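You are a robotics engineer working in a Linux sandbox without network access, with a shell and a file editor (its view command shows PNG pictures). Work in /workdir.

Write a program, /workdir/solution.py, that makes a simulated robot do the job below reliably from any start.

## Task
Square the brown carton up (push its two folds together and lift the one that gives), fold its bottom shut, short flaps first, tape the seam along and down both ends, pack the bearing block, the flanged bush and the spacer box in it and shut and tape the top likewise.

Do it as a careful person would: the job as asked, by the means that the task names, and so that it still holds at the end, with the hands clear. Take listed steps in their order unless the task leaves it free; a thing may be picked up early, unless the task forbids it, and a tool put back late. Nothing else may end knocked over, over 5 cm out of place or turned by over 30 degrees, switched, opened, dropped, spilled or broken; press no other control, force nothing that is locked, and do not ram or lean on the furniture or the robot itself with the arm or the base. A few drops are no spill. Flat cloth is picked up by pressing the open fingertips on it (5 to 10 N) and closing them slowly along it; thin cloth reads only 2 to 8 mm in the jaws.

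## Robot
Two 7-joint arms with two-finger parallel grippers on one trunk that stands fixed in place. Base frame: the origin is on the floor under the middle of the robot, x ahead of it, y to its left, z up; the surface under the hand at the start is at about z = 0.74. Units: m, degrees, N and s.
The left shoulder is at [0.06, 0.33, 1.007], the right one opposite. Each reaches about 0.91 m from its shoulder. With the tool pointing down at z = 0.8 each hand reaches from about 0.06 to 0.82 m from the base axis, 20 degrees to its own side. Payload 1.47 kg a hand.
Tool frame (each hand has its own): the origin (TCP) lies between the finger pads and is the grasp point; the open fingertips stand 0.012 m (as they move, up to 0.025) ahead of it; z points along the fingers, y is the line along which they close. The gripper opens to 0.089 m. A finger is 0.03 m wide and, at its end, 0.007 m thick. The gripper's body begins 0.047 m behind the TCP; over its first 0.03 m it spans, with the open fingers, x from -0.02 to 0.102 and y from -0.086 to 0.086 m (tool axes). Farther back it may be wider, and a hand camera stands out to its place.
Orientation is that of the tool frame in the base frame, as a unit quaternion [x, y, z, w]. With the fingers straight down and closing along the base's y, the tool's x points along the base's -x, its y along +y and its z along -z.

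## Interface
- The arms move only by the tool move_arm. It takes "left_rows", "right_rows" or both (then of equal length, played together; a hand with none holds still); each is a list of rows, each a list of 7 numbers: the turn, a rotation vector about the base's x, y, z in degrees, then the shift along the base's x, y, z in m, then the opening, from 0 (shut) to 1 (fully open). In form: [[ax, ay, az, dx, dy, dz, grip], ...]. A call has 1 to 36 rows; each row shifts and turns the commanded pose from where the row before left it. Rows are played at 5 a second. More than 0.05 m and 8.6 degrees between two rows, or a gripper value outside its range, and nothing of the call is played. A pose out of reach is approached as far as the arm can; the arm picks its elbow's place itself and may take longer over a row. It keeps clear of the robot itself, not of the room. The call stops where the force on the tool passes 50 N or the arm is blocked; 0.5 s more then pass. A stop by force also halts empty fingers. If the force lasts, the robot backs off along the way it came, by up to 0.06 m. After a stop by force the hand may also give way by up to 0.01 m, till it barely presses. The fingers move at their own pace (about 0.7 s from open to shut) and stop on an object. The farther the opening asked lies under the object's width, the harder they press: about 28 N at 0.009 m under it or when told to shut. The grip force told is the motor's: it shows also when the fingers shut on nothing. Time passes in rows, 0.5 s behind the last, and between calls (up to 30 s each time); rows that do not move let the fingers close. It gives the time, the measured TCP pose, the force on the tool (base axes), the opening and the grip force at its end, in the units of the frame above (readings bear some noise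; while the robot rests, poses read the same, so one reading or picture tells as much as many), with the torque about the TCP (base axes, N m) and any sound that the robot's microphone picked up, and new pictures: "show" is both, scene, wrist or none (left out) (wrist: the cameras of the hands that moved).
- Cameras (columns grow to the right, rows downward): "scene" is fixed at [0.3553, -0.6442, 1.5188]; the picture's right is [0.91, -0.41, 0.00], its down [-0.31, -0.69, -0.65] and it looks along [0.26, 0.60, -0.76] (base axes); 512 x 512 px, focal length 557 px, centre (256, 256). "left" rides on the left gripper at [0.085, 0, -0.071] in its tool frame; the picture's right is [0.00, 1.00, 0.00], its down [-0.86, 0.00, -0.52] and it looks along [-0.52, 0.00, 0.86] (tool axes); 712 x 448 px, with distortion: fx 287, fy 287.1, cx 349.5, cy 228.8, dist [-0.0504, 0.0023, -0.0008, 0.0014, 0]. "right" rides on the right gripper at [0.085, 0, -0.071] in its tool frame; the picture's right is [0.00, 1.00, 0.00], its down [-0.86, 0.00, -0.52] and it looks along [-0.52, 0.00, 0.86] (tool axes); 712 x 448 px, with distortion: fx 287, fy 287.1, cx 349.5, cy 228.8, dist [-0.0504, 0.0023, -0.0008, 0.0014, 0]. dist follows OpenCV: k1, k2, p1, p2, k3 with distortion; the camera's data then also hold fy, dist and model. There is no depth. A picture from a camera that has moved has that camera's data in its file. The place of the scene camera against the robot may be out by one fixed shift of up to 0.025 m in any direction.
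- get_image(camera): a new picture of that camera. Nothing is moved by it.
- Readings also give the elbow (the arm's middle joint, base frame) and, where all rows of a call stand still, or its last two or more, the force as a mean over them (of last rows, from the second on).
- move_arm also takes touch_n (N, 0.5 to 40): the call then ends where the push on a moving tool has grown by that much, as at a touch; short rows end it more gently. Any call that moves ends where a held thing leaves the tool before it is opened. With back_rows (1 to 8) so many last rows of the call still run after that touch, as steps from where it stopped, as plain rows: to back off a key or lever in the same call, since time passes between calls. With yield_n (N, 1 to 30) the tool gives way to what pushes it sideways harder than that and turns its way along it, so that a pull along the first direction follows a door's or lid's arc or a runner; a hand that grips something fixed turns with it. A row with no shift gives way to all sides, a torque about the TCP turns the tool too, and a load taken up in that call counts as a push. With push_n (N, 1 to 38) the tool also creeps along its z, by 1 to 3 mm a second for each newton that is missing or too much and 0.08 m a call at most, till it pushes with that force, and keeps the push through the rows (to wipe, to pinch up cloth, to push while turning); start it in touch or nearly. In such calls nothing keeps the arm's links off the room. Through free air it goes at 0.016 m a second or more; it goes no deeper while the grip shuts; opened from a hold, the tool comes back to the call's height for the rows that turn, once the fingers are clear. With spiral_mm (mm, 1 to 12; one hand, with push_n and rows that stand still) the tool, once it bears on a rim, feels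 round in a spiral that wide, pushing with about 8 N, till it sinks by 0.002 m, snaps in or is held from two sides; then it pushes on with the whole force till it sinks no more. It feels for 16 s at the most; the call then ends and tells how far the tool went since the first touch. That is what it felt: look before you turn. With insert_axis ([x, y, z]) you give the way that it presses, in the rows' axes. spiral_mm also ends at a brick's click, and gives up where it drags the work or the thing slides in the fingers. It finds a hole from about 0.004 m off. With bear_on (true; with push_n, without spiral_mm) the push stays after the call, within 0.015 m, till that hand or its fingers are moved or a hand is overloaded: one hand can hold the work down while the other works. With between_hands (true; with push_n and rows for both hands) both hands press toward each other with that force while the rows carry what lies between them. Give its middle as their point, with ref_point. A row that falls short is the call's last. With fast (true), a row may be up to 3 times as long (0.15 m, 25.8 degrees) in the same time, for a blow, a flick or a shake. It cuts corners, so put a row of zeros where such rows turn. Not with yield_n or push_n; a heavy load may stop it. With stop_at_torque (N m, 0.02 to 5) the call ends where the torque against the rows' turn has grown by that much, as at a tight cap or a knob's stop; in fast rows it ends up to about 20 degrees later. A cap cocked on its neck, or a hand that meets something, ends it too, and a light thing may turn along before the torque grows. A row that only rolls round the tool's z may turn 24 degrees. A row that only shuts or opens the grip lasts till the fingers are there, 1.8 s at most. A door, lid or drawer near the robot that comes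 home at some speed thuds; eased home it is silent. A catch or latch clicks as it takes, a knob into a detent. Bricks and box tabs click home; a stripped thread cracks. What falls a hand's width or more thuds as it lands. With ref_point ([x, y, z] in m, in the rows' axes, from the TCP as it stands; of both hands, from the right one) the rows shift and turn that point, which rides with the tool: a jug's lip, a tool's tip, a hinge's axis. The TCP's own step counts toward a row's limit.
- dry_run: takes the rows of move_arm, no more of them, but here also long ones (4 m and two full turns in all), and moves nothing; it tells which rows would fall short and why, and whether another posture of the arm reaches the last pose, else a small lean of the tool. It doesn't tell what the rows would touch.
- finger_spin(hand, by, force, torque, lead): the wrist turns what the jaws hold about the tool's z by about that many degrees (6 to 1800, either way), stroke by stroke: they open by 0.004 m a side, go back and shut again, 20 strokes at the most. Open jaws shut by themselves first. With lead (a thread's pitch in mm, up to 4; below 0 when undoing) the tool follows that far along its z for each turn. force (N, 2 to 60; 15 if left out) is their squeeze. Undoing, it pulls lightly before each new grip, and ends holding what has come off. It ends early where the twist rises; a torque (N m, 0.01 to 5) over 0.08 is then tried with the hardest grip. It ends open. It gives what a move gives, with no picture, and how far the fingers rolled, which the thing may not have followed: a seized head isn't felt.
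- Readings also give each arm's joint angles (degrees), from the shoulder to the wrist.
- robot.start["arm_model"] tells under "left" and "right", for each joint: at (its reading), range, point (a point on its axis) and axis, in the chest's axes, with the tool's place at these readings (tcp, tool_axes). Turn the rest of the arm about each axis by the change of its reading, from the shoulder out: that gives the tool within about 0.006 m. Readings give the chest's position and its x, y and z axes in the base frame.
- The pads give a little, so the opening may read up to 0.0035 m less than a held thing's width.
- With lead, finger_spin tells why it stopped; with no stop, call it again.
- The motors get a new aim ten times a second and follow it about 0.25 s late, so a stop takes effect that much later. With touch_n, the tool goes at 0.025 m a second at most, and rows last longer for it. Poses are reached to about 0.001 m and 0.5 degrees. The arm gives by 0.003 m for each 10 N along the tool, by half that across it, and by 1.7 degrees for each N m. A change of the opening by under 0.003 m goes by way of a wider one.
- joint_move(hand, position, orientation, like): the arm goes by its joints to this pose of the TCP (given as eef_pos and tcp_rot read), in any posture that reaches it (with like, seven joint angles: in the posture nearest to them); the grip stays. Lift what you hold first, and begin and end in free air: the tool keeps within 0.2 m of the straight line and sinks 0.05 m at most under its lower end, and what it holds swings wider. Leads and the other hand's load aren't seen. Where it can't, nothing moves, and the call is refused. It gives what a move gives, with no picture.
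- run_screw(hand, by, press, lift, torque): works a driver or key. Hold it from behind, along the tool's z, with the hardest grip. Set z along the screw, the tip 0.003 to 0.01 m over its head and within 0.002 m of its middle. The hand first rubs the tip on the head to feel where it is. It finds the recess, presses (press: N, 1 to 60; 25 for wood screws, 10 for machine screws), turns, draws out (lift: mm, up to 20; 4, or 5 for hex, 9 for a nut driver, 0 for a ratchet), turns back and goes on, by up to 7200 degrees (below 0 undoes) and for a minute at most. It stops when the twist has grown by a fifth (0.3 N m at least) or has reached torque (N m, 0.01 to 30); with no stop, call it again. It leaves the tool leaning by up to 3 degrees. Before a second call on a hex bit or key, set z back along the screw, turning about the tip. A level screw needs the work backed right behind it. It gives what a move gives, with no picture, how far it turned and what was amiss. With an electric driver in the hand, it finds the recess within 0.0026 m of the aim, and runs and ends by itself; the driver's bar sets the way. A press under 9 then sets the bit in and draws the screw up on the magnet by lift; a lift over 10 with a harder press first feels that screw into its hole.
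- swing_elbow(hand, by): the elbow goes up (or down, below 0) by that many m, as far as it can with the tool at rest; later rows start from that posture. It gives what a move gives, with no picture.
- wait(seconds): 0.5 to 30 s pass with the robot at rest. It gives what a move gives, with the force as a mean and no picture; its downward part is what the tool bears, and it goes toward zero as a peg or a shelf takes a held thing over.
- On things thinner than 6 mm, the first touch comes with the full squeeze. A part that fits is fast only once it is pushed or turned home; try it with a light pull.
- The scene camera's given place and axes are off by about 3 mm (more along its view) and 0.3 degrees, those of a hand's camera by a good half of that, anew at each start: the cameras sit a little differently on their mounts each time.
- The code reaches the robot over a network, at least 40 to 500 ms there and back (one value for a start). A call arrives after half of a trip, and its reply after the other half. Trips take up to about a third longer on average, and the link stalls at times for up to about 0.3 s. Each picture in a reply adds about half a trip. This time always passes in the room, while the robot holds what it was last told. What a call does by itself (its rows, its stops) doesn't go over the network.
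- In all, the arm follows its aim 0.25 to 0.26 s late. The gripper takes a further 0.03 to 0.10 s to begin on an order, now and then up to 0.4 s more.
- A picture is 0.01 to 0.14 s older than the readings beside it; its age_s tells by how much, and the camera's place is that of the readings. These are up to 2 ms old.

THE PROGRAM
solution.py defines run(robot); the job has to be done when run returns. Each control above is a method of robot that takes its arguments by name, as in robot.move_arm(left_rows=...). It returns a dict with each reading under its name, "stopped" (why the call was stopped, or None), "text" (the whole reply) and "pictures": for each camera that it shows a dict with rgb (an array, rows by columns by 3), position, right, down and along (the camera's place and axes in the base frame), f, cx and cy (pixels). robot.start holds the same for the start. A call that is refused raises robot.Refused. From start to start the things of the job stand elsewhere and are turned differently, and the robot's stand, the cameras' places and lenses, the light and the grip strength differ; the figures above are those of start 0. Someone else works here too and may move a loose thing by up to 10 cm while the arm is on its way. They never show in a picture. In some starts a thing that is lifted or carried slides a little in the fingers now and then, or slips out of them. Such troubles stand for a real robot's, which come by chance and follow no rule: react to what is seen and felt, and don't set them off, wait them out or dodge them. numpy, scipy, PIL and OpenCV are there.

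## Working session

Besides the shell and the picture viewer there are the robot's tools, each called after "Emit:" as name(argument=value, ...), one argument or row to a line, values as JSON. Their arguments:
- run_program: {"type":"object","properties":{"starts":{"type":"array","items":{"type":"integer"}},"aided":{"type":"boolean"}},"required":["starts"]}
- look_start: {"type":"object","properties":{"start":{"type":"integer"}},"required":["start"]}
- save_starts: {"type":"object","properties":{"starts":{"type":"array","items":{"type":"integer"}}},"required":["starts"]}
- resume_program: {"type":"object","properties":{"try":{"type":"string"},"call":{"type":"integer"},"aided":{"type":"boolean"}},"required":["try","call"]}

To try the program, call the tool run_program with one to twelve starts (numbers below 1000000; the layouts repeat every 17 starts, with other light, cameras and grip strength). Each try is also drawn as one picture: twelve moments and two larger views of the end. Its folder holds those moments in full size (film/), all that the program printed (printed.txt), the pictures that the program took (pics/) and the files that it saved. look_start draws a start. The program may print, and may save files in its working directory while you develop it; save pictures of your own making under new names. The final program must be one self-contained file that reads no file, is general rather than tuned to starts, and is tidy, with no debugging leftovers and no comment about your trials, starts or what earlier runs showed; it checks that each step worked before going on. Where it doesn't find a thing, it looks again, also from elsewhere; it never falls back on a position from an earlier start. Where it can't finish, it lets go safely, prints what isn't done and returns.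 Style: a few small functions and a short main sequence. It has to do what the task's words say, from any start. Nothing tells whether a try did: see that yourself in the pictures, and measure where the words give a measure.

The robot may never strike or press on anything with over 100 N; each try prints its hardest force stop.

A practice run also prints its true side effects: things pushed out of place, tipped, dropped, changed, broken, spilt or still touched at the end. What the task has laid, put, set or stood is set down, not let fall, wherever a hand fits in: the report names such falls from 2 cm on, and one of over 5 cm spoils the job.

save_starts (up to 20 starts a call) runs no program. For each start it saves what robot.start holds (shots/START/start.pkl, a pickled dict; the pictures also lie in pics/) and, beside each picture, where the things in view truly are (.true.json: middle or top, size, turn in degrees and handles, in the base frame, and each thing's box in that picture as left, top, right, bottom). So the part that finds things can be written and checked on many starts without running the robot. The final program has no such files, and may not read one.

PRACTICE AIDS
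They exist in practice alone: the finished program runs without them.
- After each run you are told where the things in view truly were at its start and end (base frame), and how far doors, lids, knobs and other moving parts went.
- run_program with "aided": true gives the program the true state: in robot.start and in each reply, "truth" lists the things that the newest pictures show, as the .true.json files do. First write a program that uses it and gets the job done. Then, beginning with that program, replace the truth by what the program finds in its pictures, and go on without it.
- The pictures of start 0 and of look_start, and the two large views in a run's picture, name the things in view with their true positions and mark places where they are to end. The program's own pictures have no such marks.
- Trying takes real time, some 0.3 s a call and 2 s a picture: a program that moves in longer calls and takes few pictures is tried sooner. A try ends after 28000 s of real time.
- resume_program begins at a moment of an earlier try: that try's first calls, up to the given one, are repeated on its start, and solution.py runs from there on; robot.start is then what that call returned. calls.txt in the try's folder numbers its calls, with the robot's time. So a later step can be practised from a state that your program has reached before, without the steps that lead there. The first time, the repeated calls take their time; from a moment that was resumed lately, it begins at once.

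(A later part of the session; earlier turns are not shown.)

View /workdir/v/a.png

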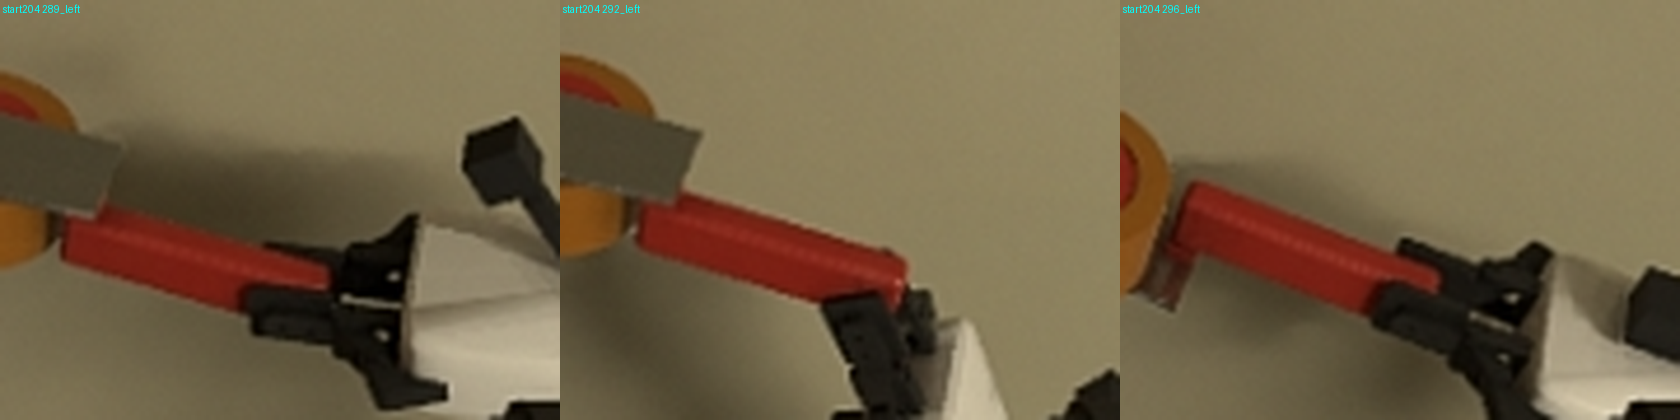

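```bash
cd /workdir/src; ls -la; wc -l *.py; cat mk.py; cat d_job.py
```

```text
total 360
drwxr-xr-x  2 agent agent  4096 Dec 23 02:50 .
drwxr-xr-x 10 agent agent  4096 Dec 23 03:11 ..
-rw-r--r--  1 agent agent  4593 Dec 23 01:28 a_geo.py
-rw-r--r--  1 agent agent  5245 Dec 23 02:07 b_arms.py
-rw-r--r--  1 agent agent 11984 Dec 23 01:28 c_see.py
-rw-r--r--  1 agent agent   634 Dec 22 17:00 chk.py
-rw-r--r--  1 agent agent 25620 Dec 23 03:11 d_job.py
-rw-r--r--  1 agent agent  1646 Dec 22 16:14 k.py
-rw-r--r--  1 agent agent   871 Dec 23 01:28 k10.py
-rw-r--r--  1 agent agent   721 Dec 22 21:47 k2.py
-rw-r--r--  1 agent agent  1503 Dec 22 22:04 k3.py
-rw-r--r--  1 agent agent  2379 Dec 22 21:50 k4.py
-rw-r--r--  1 agent agent   497 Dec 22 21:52 k5.py
-rw-r--r--  1 agent agent   974 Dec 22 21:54 k6.py
-rw-r--r--  1 agent agent  1668 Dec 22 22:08 k7.py
-rw-r--r--  1 agent agent  1993 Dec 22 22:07 k8.py
-rw-r--r--  1 agent agent   926 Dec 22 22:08 k9.py
-rw-r--r--  1 agent agent 73537 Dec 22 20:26 lay.pkl
-rw-r--r--  1 agent agent  4499 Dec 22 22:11 mc.py
-rwxr-xr-x  1 agent agent  1111 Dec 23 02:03 mk.py
-rw-r--r--  1 agent agent  2512 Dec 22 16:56 off.py
-rw-r--r--  1 agent agent 47442 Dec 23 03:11 prog.py
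-rw-r--r--  1 agent agent   249 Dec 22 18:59 sub.py
-rw-r--r--  1 agent agent   318 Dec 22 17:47 t1.py
-rw-r--r--  1 agent agent   179 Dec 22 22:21 t10.py
-rw-r--r--  1 agent agent   415 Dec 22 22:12 t11.py
-rw-r--r--  1 agent agent  1379 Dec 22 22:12 t12.py
-rw-r--r--  1 agent agent   652 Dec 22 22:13 t13.py
-rw-r--r--  1 agent agent   665 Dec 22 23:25 t14.py
-rw-r--r--  1 agent agent   961 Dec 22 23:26 t15.py
-rw-r--r--  1 agent agent   806 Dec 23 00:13 t16.py
-rw-r--r--  1 agent agent   749 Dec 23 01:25 t17.py
-rw-r--r--  1 agent agent  1326 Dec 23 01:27 t18.py
-rw-r--r--  1 agent agent   371 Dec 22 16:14 t2.py
-rw-r--r--  1 agent agent  1206 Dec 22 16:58 t3.py
-rw-r--r--  1 agent agent  1055 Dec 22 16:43 t4.py
-rw-r--r--  1 agent agent   656 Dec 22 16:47 t5.py
-rw-r--r--  1 agent agent   927 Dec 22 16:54 t6.py
-rw-r--r--  1 agent agent  1778 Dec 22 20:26 t7.py
-rw-r--r--  1 agent agent  1235 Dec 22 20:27 t8.py
-rw-r--r--  1 agent agent   755 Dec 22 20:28 t9.py
-rw-r--r--  1 agent agent   761 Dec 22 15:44 x1.py
-rw-r--r--  1 agent agent   472 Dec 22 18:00 x2.py
-rw-r--r--  1 agent agent   272 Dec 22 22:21 x3.py
-rw-r--r--  1 agent agent   244 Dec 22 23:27 x4.py
-rw-r--r--  1 agent agent  1502 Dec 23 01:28 x5.py
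-rw-r--r--  1 agent agent  2305 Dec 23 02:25 x6.py
-rw-r--r--  1 agent agent  2256 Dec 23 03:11 x7.py
-rw-r--r--  1 agent agent  9352 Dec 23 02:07 z_dev.py
   138 a_geo.py
    98 b_arms.py
   228 c_see.py
    11 chk.py
   550 d_job.py
    33 k.py
    16 k10.py
    11 k2.py
    24 k3.py
    38 k4.py
     8 k5.py
    18 k6.py
    29 k7.py
    27 k8.py
    15 k9.py
    66 mc.py
    19 mk.py
    37 off.py
  1014 prog.py
     4 sub.py
     7 t1.py
     4 t10.py
     5 t11.py
    19 t12.py
    12 t13.py
    13 t14.py
    23 t15.py
    12 t16.py
    14 t17.py
    24 t18.py
     8 t2.py
    21 t3.py
    22 t4.py
    11 t5.py
    14 t6.py
    27 t7.py
    20 t8.py
    14 t9.py
    15 x1.py
    10 x2.py
     7 x3.py
     8 x4.py
    30 x5.py
    37 x6.py
    38 x7.py
   185 z_dev.py
  2984 total
#!/usr/bin/env python3
"""mk.py [final] [truth=things,carton] [last=N] [from=RUN:STAGE] [loud=1] [extra=file]"""
import sys, pickle, base64, glob, subprocess
args = dict(a.split('=') if '=' in a else (a, 1) for a in sys.argv[1:])
src = ''.join(open(f'/workdir/src/{f}.py').read() for f in ('a_geo', 'b_arms', 'c_see', 'd_job'))
open('/workdir/src/prog.py', 'w').write(src)
if 'final' not in args:
    cfg = dict(truth=args.get('truth', '').split(','), last=int(args.get('last', 99)), once=int(args.get('once', 0)))
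    if 'from' in args:
        run, stage = args['from'].split(':')
        d = glob.glob(f'/workdir/runs/{run}*')[0]
        n, st = pickle.load(open(d + '/states.pkl', 'rb'))[int(stage)]
        cfg.update(first=int(stage), call=n, state=base64.b64encode(st).decode())
        print('resume', d.split('/')[-1], n)
    src += f'\n\nCFG = {cfg!r}\n' + open('/workdir/src/z_dev.py').read()
    if 'extra' in args: src += open(args['extra']).read()
open('/workdir/solution.py', 'w').write(src)
compile(src, 'solution.py', 'exec')
print(len(src.split('\n')), 'lines;', subprocess.getoutput('date'))
# ---------------------------------------------------------------- the work place

# Each part's place along the carton's seam, the side of the hand's camera there
# and the lean of the tool, which keeps the gripper off the end walls.
PARTS = {"flanged bush": (0.0, -1, 13), "bearing block": (-0.058, 1, -20), "spacer box": (0.058, -1, -20)}


class Job:
    """The arms, the work place, and where and how each thing was last seen."""

    def __init__(self, robot):
        self.arms, self.seen, self.lie = Arms(robot), {}, {}
        self.work = self.carton = self.shape = self.gun_home = None

    def spot(self, views, name):
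        found = find(views, name)
        if found:
            self.seen[name], self.lie[name] = found
        return bool(found)


def overview(side, x=0.5, y=0.25):
    return watching([x, side * y - 0.05, 1.2], [x + 0.06, side * y - 0.05, TABLE])


def locate(job, hand, name):
    """Looks for a thing from where the hand is, then from one high place after the other, last in the carton."""
    views = job.arms.look(hand)
    for place in (0.5, 0.3), (0.6, 0.45), (0.42, 0.5), (0.6, 0.2), (0.52, 0.1):
        if job.spot(views[-1:], name):
            return
        job.arms.go(hand, overview(SIDE[hand], *place), grip=1)
        views += job.arms.look(hand)
    inside = [view.into(job.carton) for view in views[1:] if job.shape == OPEN]
    need(job.spot(views[-1:], name) or job.spot(inside, name), f"the {name} is not to be seen")


def survey(job):
    """Finds the things and chooses a work place clear of the table's edge, the leaflet and the gun."""
    for hand, side in SIDE.items():
        job.arms.reposture(hand, overview(side))
    views = job.arms.look(*SIDE)
    for name in THINGS:
        if not job.spot(views, name):
            locate(job, "left" if name in PARTS else "right", name)
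    edge, foot = find_room(views)
    job.work = shift(min(foot - 0.19, max(0.56, edge + 0.125)), max(0.0, job.seen[GUN][1, 3] + 0.39), TABLE)


def see_carton(job, shape, expected):
    """Brings both hands up beside the work place and finds the carton, which must have this shape."""
    middle = job.work[:3, 3]
    for again, (x, y, z) in enumerate([(0, 0.27, 0.45), (0.05, 0.33, 0.49)]):
        rest = {hand: [watching(middle + [x, y * side, z], middle + [-0.04, 0, 0.08])] for hand, side in SIDE.items()}
        job.arms.move(rest, grip=1)
        for hand in SIDE:
            job.arms.reposture(hand, *rest[hand])
        found = find_carton(job.arms.look(*SIDE), shape, expected, again or shape == FLAT)
        if found is not None:
            job.carton, job.shape = found, shape
            return
    raise Trouble("the carton does not look as it should")


def check_placed(job, shape, place):
    see_carton(job, shape, place)
    need(apart(job.carton, place) < 0.03 and abs(step(job.carton, place)[2]) < 7, "the carton did not follow the hand")


def pick(job, hand, name, grasp):
    """Grips a thing where a last look from just above finds it; grasp() gives the tool pose and the width."""
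    arms, top = job.arms, job.arms.goal[hand][2, 3]
    for _ in range(6):
        hover = above(grasp()[0], 0.11)
        high = above(hover, max(0, top - hover[2, 3]) / 2)
        arms.go(hand, high, hover, grip=1)
        locate(job, hand, name)
        tool, width = grasp()
        if apart(hover, above(tool, 0.11)) < 0.025 and arms.take(hand, tool, width):
            return tool
        arms.go(hand, high)
    raise Trouble(f"the {name} could not be gripped")


def on_part(place, lean):
    """The tool pose that grips a part low down, leaning along its length."""
    return place @ shift(z=0.019 + 0.012 * abs(sin(lean))) @ aim([sin(lean), 0, -cos(lean)], X) @ shift(z=-0.014)


def part_grasp(job, name, leans, quarters):
    """The easiest tool pose that grips a part, and the part's width there."""
    for spare, lean in product((0.03, 0.005), leans):
        grips = [(on_part(job.seen[name] @ turn(90 * k), lean), job.lie[name].widths[k % 2]) for k in quarters]
        grips = [(tool, width) for tool, width in grips
                 if width < JAWS and in_reach(tool, spare) and in_reach(above(tool, 0.11), spare)]
        if grips:
            return min(grips, key=lambda grip: (grip[1], abs(wrist(grip[0])[3] + 15)))
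    raise Trouble(f"the {name} is out of reach")


def handy(job, name, place):
    """Whether a part that lies there is out of the carton's way and can be gripped for packing."""
    x, y, _ = step(job.work, place)[3:]
    lifted = [above(on_part(place @ turn(yaw), PARTS[name][2]), 0.16) for yaw in (0, 180)]
    return x < 0.1 and y > 0.32 and any(map(in_reach, lifted))


def park(job, name):
    """Sets a part down on a free spot to the left of the work place."""
    tool = pick(job, "left", name, lambda: part_grasp(job, name, (0, 15, 30, 45, 60), range(4)))
    place = job.seen[name]
    held = inv(place) @ tool

    def cost(spot):
        crowding = sum(max(0, 0.11 - apart(spot, job.seen[other])) for other in PARTS if other != name)
        fit = handy(job, name, shift(0.015) @ spot) and in_reach(above(spot @ held, 0.11))
        return apart(spot, place) + abs(step(spot, place)[2]) / 1000 + 20 * crowding + 10 * (not fit)

    spot = min((job.work @ shift(x, y) @ turn(heading(place) + yaw) for x in np.linspace(-0.06, 0.08, 8)
                for y in (0.36, 0.42, 0.48) for yaw in range(-90, 91, 30)), key=cost)
    job.arms.go("left", above(tool, 0.04), above(spot @ held, 0.04))
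    job.arms.set_down("left", spot @ held)
    job.seen[name] = spot
    job.arms.go("left", above(spot @ held, 0.11))


def make_room(job):
    for name in sorted(PARTS, key=lambda name: -job.seen[name][1, 3]):
        if not handy(job, name, job.seen[name]):
            park(job, name)


# ---------------------------------------------------------------- erecting and turning the carton

def drag_flat(job):
    """Slides the flat carton to the work place under the open fingers."""
    see_carton(job, FLAT, job.work)
    arms, flat = job.arms, job.carton
    press = shift(0, -0.085, 0.0205) @ aim(-UP, X)
    arms.go("right", above(flat @ press, 0.1), above(flat @ press, 0.012))
    arms.go("right", flat @ press, speed=0.03)
    arms.go("right", *[between(flat, job.work, share) @ press for share in np.linspace(0, 1, 12)], speed=0.06)
    arms.go("right", above(job.work @ press, 0.05))
    check_placed(job, FLAT, job.work)


def at_fold(side, y, z, lean):
    return fingertips(y, z, side * lean, -side, 0.6)


def squaring(side, angle):
    """The left hand bars the lower fold; the right one leads the other along its arc."""
    if side < 0:
        lean = np.interp(angle, [10, 90], [16, 0])
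        return at_fold(side, 0.002 - LENGTH - 0.148 * cos(angle), BOARD + 0.148 * sin(angle), lean)
    lean = np.interp(angle, [20, 50, 110], [6, 18, 66])
    z = 0.03 * sin(lean) + np.interp(angle, [20, 40, 110], [-0.001, 0.001, 0.004])
    return at_fold(side, LENGTH + (BOARD * (1 - cos(angle)) - max(0, z - 0.007) * cos(angle)) / sin(angle), z, lean)


def locking(angle, off=0.0):
    """The left fingertips on the short bottom flap of the lying carton."""
    radius = np.interp(angle, [0, 90], [0.062, 0.047])
    return (shift(-SHORT_WALL, LENGTH, 0.08) @ turn(angle) @ shift(-radius, BOARD + off + 0.005)
            @ turn(np.interp(angle, [0, 90], [5, 25]) - angle) @ aim([0, -sin(66), -cos(66)], -Y) @ shift(z=-0.0245))


def square_up(job):
    """Pushes the folds together, lifts the upper one and folds a short flap in to brace the carton."""
    arms, work, flat = job.arms, job.work, job.carton

    def beside(side, gap, height=0.0):
        y, z, lean = (LENGTH, 0.0015, 6) if side > 0 else (-0.245, 0.0075, 16)
        return at_fold(side, y + side * gap, z + height, lean)

    arms.both(lambda side, height: flat @ beside(side, 0.015, height), [0.1, 0.01], grip=0.6)
    arms.both(lambda side, gap: flat @ beside(side, gap), [0.015, 0], speed=0.03)
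    arms.both(lambda side, share: between(flat, work, share) @ beside(side, 0), np.linspace(0, 1, 10), speed=0.05)
    pushing = [work @ at_fold(-1, y, z, 16) for y, z in ((-0.24, 0.014), (-0.235, 0.018), (-0.23, 0.02))]
    arms.go("right", *pushing, speed=0.015)
    arms.go("right", work @ squaring(-1, 15), speed=0.05)
    arms.both(lambda side, angle: work @ squaring(side, angle), [*range(15, 109, 3), *range(105, 89, -3)])
    arms.go("right", work @ shift(0, -0.003, -0.006) @ squaring(-1, 90), speed=0.03, settle=True)
    need(arms.force("right")[2] > 6, "the carton did not rise")
    arms.go("left", shift(0, 0.03, 0.03) @ arms.goal["left"], work @ locking(0, 0.02), grip=0)
    arms.go("left", *[work @ locking(angle) for angle in range(0, 101, 4)], speed=0.05)
    arms.go("left", *[work @ locking(angle, 0.005) for angle in range(80, 0, -15)], work @ locking(0, 0.06))
    arms.go("right", shift(0, -0.01, 0.02) @ arms.goal["right"], speed=0.03)
    see_carton(job, LYING, work @ shift(0, -0.004, WIDTH + BOARD))


def carry(job, yaw, roll, shape, height):
    """Clamps the carton between the hands, rolls it about their line and stands it on the work place.

    With yaw 0 the hands are on its short walls, with 90 on its long ones; height is that of its middle at the end.
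    """
    arms, start, end = job.arms, job.carton @ turn(-yaw), above(job.work, height)

    def clamp(side, share, gap, lift=0.0, start=start):
        return (above(between(start, end, share), lift) @ turn(roll * (share - 0.5), Y)
                @ fingertips(side * ((WIDTH if yaw else LENGTH) + gap), 0, side * 55, -side, 0.25))

    for hand, side in SIDE.items():
        arms.reposture(hand, clamp(side, 0, 0.13, 0.3, job.work), ELBOW_OUT)
    arms.both(lambda side, lift: clamp(side, 0, 0.07, lift), [0.11], grip=0.25)
    need(not arms.both(lambda side, gap: clamp(side, 0, gap), [0.02], touch_n=10), "something is in the way")
    arms.both(lambda side, gap: clamp(side, 0, gap), [-0.0015], speed=0.03, settle=True)
    need((arms.force("left") - arms.force("right")) @ start[:3, 1] > 6, "the hands did not get hold of the carton")
    arms.both(lambda side, share: clamp(side, share, -0.0015, 0.025 + 0.035 * sin(2 * roll * share)),
              np.linspace(0, 1, 19), speed=0.1)
    arms.both(lambda side, gap: clamp(side, 1, gap), [-0.0015, -0.0015, 0.012], speed=0.03)
    arms.both(lambda side, lift: clamp(side, 1, 0.04 + lift / 2, lift), [0, 0.1])
    see_carton(job, shape, end @ turn(yaw))


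def swivel(job, for_taping, aside=0.0):
    """Slides the standing carton round by a long flap, till its seam runs across or nearly ahead."""
    arms, start = job.arms, job.carton
    yaw = np.interp(job.work[0, 3], [0.48, 0.56], [58, 68]) if for_taping else 0
    end = job.work @ shift(0, -aside, start[2, 3] - TABLE) @ turn(yaw)
    pinch = shift(-WIDTH - BOARD / 2, 0, LONG_WALL + 0.065) @ aim(-UP, -Y)
    arms.go("right", above(start @ pinch, 0.06), grip=0.4)
    need(not arms.go("right", start @ pinch, touch_n=8), "something is in the way")
    arms.go("right", grip=0)
    arms.go("right", *[between(start, end, share) @ pinch for share in np.linspace(0, 1, 18)])
    arms.go("right", grip=0.3)
    arms.go("right", above(end @ pinch, 0.07))
    check_placed(job, job.shape, end)


# ---------------------------------------------------------------- folding the flaps

def folding(angle, lean=25, lift=None):
    """Shut fingertips on the free edge of a flap that is folded in by angle, from its hinge."""
    slope = max(angle, 90 - lean)
    lift = np.interp(angle, [30, 60], [-0.004, 0]) if lift is None else lift
    return fingertips(BOARD * cos(angle) - FLAP * sin(angle) + 0.015 * sin(slope),
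                      BOARD * sin(angle) + FLAP * cos(angle) - 0.015 * cos(slope) + lift, lean, 1, 0)


def crease(arms, hand, flap, end, start=0, away=0.1):
    """Folds a flap in from the angle start to the angle end and lets it spring back."""
    if not start:
        arms.go(hand, flap @ folding(0, lift=0.05), flap @ folding(0, lift=0.008), grip=0)
    arms.go(hand, *[flap @ folding(angle) for angle in range(start, 91, 6)], speed=0.06, settle=True)
    need(arms.force(hand)[2] > 1, "a flap was not under the fingers")
    arms.go(hand, *[flap @ folding(angle) for angle in np.linspace(90, end, 5)], speed=0.06)
    arms.go(hand, *[flap @ folding(angle, lift=0) for angle in range(end, 35, -15)], flap @ folding(10, lift=0.05),
            flap @ shift(y=away) @ folding(0, lift=0.07))


def fold_short_flaps(job):
    for hand, yaw in ("left", 0), ("right", 180):
        crease(job.arms, hand, hinge(job.carton, yaw), 118)
    see_carton(job, HALF_SHUT, job.carton)


def fold_long_flaps(job):
    """The open left hand holds both short flaps down till the first long flap lies over them."""
    arms, carton = job.arms, job.carton
    first = hinge(carton, 90)

    def straddle(z, x=0.025):
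        return carton @ shift(x, 0, z + 0.0126) @ aim(-UP, X)

    def leaning(angle):
        return first @ folding(angle, np.interp(angle, [0, 50, 80, 90], [30, 50, 50, 25]))

    arms.go("right", first @ folding(0, 30, 0.05), first @ folding(0, 30, 0.008), grip=0)
    arms.go("left", straddle(0.17), straddle(0.135), grip=1)
    need(not arms.go("left", straddle(0.0465), touch_n=15), "something is in the way")
    arms.go("right", *map(leaning, range(0, 81, 5)), speed=0.05)
    arms.go("left", straddle(0.16), straddle(0.18, 0.125))
    arms.go("right", *map(leaning, range(82, 91, 2)))
    crease(arms, "right", first, 95, start=90)
    crease(arms, "left", hinge(carton, 270), 95, away=0.02)
    see_carton(job, FOLDED, carton)


# ---------------------------------------------------------------- taping

GUN_GRIP = shift(-0.092, -0.027, -0.022) @ aim([1, 0, -1], X)
ROLLER = shift(0.103, -0.0585, -0.024)
CORNER = 0.02


def on_seam(way):
    """The roller's middle, the carton's normal and the gun's tilt, this far along the tape's way."""
    slope = np.sign(way) * np.interp(abs(way), [LENGTH, LENGTH + CORNER], [0, 90])
    normal = np.array([0, sin(slope), cos(slope)])
    edge = [0, np.clip(way, -LENGTH, LENGTH), LONG_WALL - max(0, abs(way) - LENGTH - CORNER)]
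    return edge + 0.0155 * normal, normal, np.interp(way, [0, LENGTH], [0, 52])


class Roller:
    """Runs the held gun's roller over the carton with an even push."""

    def __init__(self, arms, carton):
        self.arms, self.carton, self.grip = arms, carton, inv(ROLLER) @ GUN_GRIP
        self.way, self.offset, self.weight = -0.172, np.zeros(3), None
        self.ready = self.tool([0, -0.13, 0.085], 0)

    def tool(self, middle, tilt):
        return self.carton @ pose(middle) @ aim(-X, [0, -sin(tilt), -cos(tilt)]) @ self.grip

    def begin(self):
        """Lowers the gun beside the end wall, weighs it and sees how it sits in the fingers."""
        self.arms.reposture("right", self.ready, CAMERA_UNDER)
        self.arms.go("right", self.tool([0, -0.125, 0], 0), settle=True)
        self.weight = self.arms.force("right")
        gun = gun_in_hand(*self.arms.look("right"), self.arms.at("right") @ inv(GUN_GRIP))
        self.grip = inv(gun @ ROLLER) @ self.arms.at("right")

    @staticmethod
    def push(way):
        return np.interp(way, [-0.127, -0.115, -0.1, -0.09, 0, 0.09, 0.1, 0.115, 0.127],
                         [5.4, 2.5, 2, 8, 8.5, 6.8, 2.5, 2.5, 5.6])

    def pressing(self, way, tilt=None):
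        """The tool pose that gives the wanted push, seeing that the arm and the grip yield."""
        middle, normal, usual = on_seam(way)
        tilt = usual if tilt is None else tilt
        force = self.push(way) * normal - np.cross(normal, X)
        lever = middle - (inv(self.carton) @ self.tool(middle, tilt))[:3, 3]
        return self.tool(middle + self.offset - 0.00075 * force - 0.036 * np.cross(np.cross(lever, force), lever), tilt)

    def roll(self, *stations):
        """Rolls on from station to station, setting the push right at each. Tells how often the tape ripped off."""
        ripped = self.arms.heard.count("rip")
        for way in stations:
            _, normal, tilt = on_seam(way)
            give = 0.00075 + 0.0014 * (normal @ [0, cos(tilt), -sin(tilt)]) ** 2
            for _ in range(8):
                ways = np.linspace(self.way, way, int((way - self.way) / 0.004) + 1)
                self.arms.go("right", *map(self.pressing, ways), speed=0.04, settle=True)
                self.way = way
                excess = (self.arms.force("right") - self.weight) @ self.carton[:3, :3] @ normal - self.push(way)
                self.offset += 0.8 * give * excess * normal
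                if abs(excess) < 0.2 * self.push(way) - 0.4:
                    break
            else:
                raise Trouble("the roller does not bear on the carton")
        return self.arms.heard.count("rip") - ripped

    def cut(self):
        """Tips the blade into the tape and takes the gun away."""
        snapped = self.arms.heard.count("snap")
        for tilt in range(44, 29, -4):
            self.arms.go("right", self.pressing(self.way, tilt), speed=0.04)
            if self.arms.heard.count("snap") > snapped:
                break
        self.arms.go("right", self.tool([0, 0.135, 0], tilt), self.tool([0, 0.14, 0.1], tilt), speed=0.08)
        return self.arms.heard.count("snap") > snapped


def lay_flat(job, tool):
    """Tips the held gun from its edge onto its plate and lets go."""
    arms, edge = job.arms, job.seen[GUN] @ shift(y=0.029)
    arms.go("right", *[edge @ turn(-angle, X) @ inv(edge) @ tool for angle in range(10, 41, 10)], speed=0.02)
    del arms.loads["right"]
    arms.go("right", grip=0.6)
    arms.go("right", arms.goal["right"] @ shift(0, 0.015, -0.05), speed=0.02)


def turn_round(job, tool):
    end = job.gun_home @ turn(180) @ inv(job.seen[GUN]) @ tool
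    job.arms.go("right", above(tool, 0.22), above(end, 0.22), speed=0.12)
    job.arms.set_down("right", end)


def turn_over(job, tool):
    """Lets the gun swing through under its handle's end, spins it and lays it down on its plate."""
    def held(ahead, height, spin, lean):
        place = shift(job.work[0, 3] - 0.06, job.gun_home[1, 3] - 0.09, TABLE + height) @ turn(25)
        return on_part(place @ shift(ahead) @ turn(spin), lean)

    job.arms.go("right", grip=0.2)
    job.arms.go("right", above(tool, 0.15), *[held(0, 0.28, 0, lean) for lean in (0, 55, 0)], speed=0.1)
    job.arms.go("right", held(0.1, 0.25, 180, 0), held(0, 0.16, 180, -20), speed=0.1)
    job.arms.set_down("right", held(0, 0, 180, -20))


# For each way in which the gun can lie: how it is gripped, and what sets it right.
GUN_GRIPS = {GUN_FLAT: (HUB @ GUN_GRIP, None),
             GUN_ON_EDGE: (on_part(shift(0.01), 30), lay_flat),
             GUN_REVERSED: (on_part(turn(180) @ shift(-0.095, -0.027), 0), turn_round),
             GUN_PLATE_UP: (on_part(shift(-0.008), 5), turn_over)}


def take_gun(job):
    """Grips the gun by its handle and lifts it."""
    tool = pick(job, "right", GUN, lambda: (job.seen[GUN] @ GUN_GRIPS[job.lie[GUN]][0], job.lie[GUN].widths[0]))
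    _, set_right = GUN_GRIPS[job.lie[GUN]]
    if job.gun_home is None:
        job.gun_home = job.seen[GUN]
    if set_right:
        set_right(job, tool)
        raise Trouble("the tape gun did not lie ready to hand")
    job.arms.loads["right"] = job.gun_home @ HUB @ GUN_GRIP
    job.arms.go("right", above(tool, 0.22), speed=0.12)


def bear_down(arms, tool, push):
    """Lowers the left hand from this pose till it pushes down with about that force."""
    for _ in range(5):
        arms.go("left", tool, speed=0.04, settle=True)
        missing = push - arms.force("left")[2]
        if abs(missing) < 2.5:
            return
        tool = above(tool, -np.clip(0.0006 * missing, -0.004, 0.004))
    raise Trouble("the flaps do not lie where they should")


def tape(job):
    """The left hand holds the long flaps shut, first ahead of the gun and then beside it."""
    arms, carton, roller = job.arms, job.carton, Roller(job.arms, job.carton)

    def ahead(height, grip, x=0.0):
        return carton @ shift(x) @ fingertips(0.08, LID + height, 30, 1, grip)

    def beside(height, x=0.063):
        return carton @ shift(y=-0.02) @ turn(-90) @ fingertips(x, LID + height, 35, 1, 1)

    arms.reposture("right", roller.ready, CAMERA_UNDER)
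    arms.go("left", ahead(0.12, 1), ahead(0.06, 1), grip=1)
    arms.go("left", ahead(0, 1), speed=0.06)
    arms.go("left", ahead(-0.006, 0.5), speed=0.03, grip=0.5)
    bear_down(arms, ahead(-0.011, 0.5), 17)
    take_gun(job)
    arms.go("right", roller.ready)
    need(np.allclose(arms.reply["right_joint angles"], CAMERA_UNDER, atol=70), "the wrist has wound up")
    roller.begin()
    up, along = roller.roll(-0.172, -0.155, -0.138, -0.127), roller.roll(-0.09, -0.07, -0.045, -0.02, 0)
    arms.go("left", ahead(0.02, 0.5), speed=0.04)
    arms.go("left", ahead(0.03, 1, 0.1), beside(0.03, 0.1), beside(0.01), grip=1)
    bear_down(arms, beside(-0.011), 16)
    onward, down = roller.roll(0, 0.025, 0.05, 0.07, 0.09), roller.roll(0.13, 0.15, 0.172)
    need(roller.cut() and up and along and onward and down, "the tape did not run off the roll all the way")
    arms.go("left", beside(0.08))
    job.shape = TAPED


def put_gun_back(job):
    if "right" not in job.arms.loads:
        take_gun(job)
    home = job.arms.loads["right"]
    job.arms.go("right", above(home, 0.3))
    job.arms.set_down("right", home)
    job.arms.go("right", above(home, 0.11))
    locate(job, "right", GUN)
    see_carton(job, TAPED, job.carton)
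    job.gun_home = None


# ---------------------------------------------------------------- packing

def in_carton(job, name):
    x, y, _ = placed(inv(job.carton), job.seen[name][:3, 3])
    return abs(x) < WIDTH and abs(y) < LENGTH


def pack(job, name):
    """Sets a part down in its slot. To fetch one that has strayed, the carton is first slid aside."""
    arms, (along, camera, lean) = job.arms, PARTS[name]

    def grasp():
        need(handy(job, name, job.seen[name]), f"the {name} has strayed")
        return part_grasp(job, name, [lean], (0, 2))

    if not in_carton(job, name):
        if not handy(job, name, job.seen[name]):
            swivel(job, False, aside=0.12)
            park(job, name)
            swivel(job, False)
        tool = pick(job, "left", name, grasp)
        slot = job.carton @ shift(0, along, 0.006 - LID) @ turn(90 * camera)
        inside = on_part(slot, lean)
        turned = pose(tool[:3, 3], inside[:3, :3])
        arms.go("left", above(tool, 0.04), above(turned, 0.06), above(turned, 0.21), above(inside, 0.21), speed=0.15)
        need(not arms.go("left", above(inside, 0.04), touch_n=8), "something is in the way")
        arms.set_down("left", inside, 0.04)
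        job.seen[name] = slot
        arms.go("left", above(inside, 0.2))
        job.spot(arms.look("left"), name)
    see_carton(job, OPEN, job.carton)
    need(in_carton(job, name), f"the {name} is not in the carton")


# ---------------------------------------------------------------- the job

STEPS = [("find the things", survey),
         ("make room", make_room),
         ("bring the carton to the work place", drag_flat),
         ("square it up", square_up),
         ("stand it bottom up", carry, 0, 90, BRACED, LONG_WALL + FLAP),
         ("fold the short bottom flaps", fold_short_flaps),
         ("turn it for taping", swivel, True),
         ("fold the long bottom flaps", fold_long_flaps),
         ("tape the bottom", tape),
         ("put the gun back", put_gun_back),
         ("set it straight", carry, 90, 0, TAPED, LONG_WALL + FLAP),
         ("tip it on its end", carry, 90, 90, ON_END, LENGTH + BOARD),
         ("stand it on its bottom", carry, 90, 90, OPEN, LID),
         ("turn it for packing", swivel, False),
         *[(f"pack the {name}", pack, name) for name in PARTS],
         ("fold the short top flaps", fold_short_flaps),
         ("turn it for taping again", swivel, True),
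         ("fold the long top flaps", fold_long_flaps),
         ("tape the top", tape),
         ("put the gun back again", put_gun_back)]


def let_go(arms):
    """Puts back what the hands carry and lifts them clear."""
    for hand in "right", "left":
        with suppress(Trouble, arms.robot.Refused):
            arms.go(hand, grip=0 if hand in arms.loads else max(0.3, arms.grip[hand]))
            arms.go(hand, above(arms.goal[hand], np.clip(1.1 - arms.goal[hand][2, 3], 0.05, 0.22)), speed=0.1)
            if hand in arms.loads:
                home = arms.loads[hand]
                arms.go(hand, above(home, 0.3))
                arms.reposture(hand, arms.goal[hand])
                arms.set_down(hand, home, 0.06)
                arms.go(hand, above(home, 0.2))


def attempt(job, do, *arguments):
    """Tries a step up to eight times, looking at the carton anew each time. Gives the trouble that remains."""
    for again in range(8):
        try:
            if again and job.shape:
                see_carton(job, job.shape, job.carton)
            do(job, *arguments)
            return None
        except (Trouble, job.arms.robot.Refused) as error:
            trouble = error
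            let_go(job.arms)
            if job.arms.loads:
                break
    return trouble


def run(robot):
    job = Job(robot)
    for index, (_, *task) in enumerate(STEPS):
        trouble = attempt(job, *task)
        if trouble:
            print(f"Stopped: {trouble}. Not done:", "; ".join(name for name, *_ in STEPS[index:]))
            return
    print("The carton is packed, shut and taped.")
```

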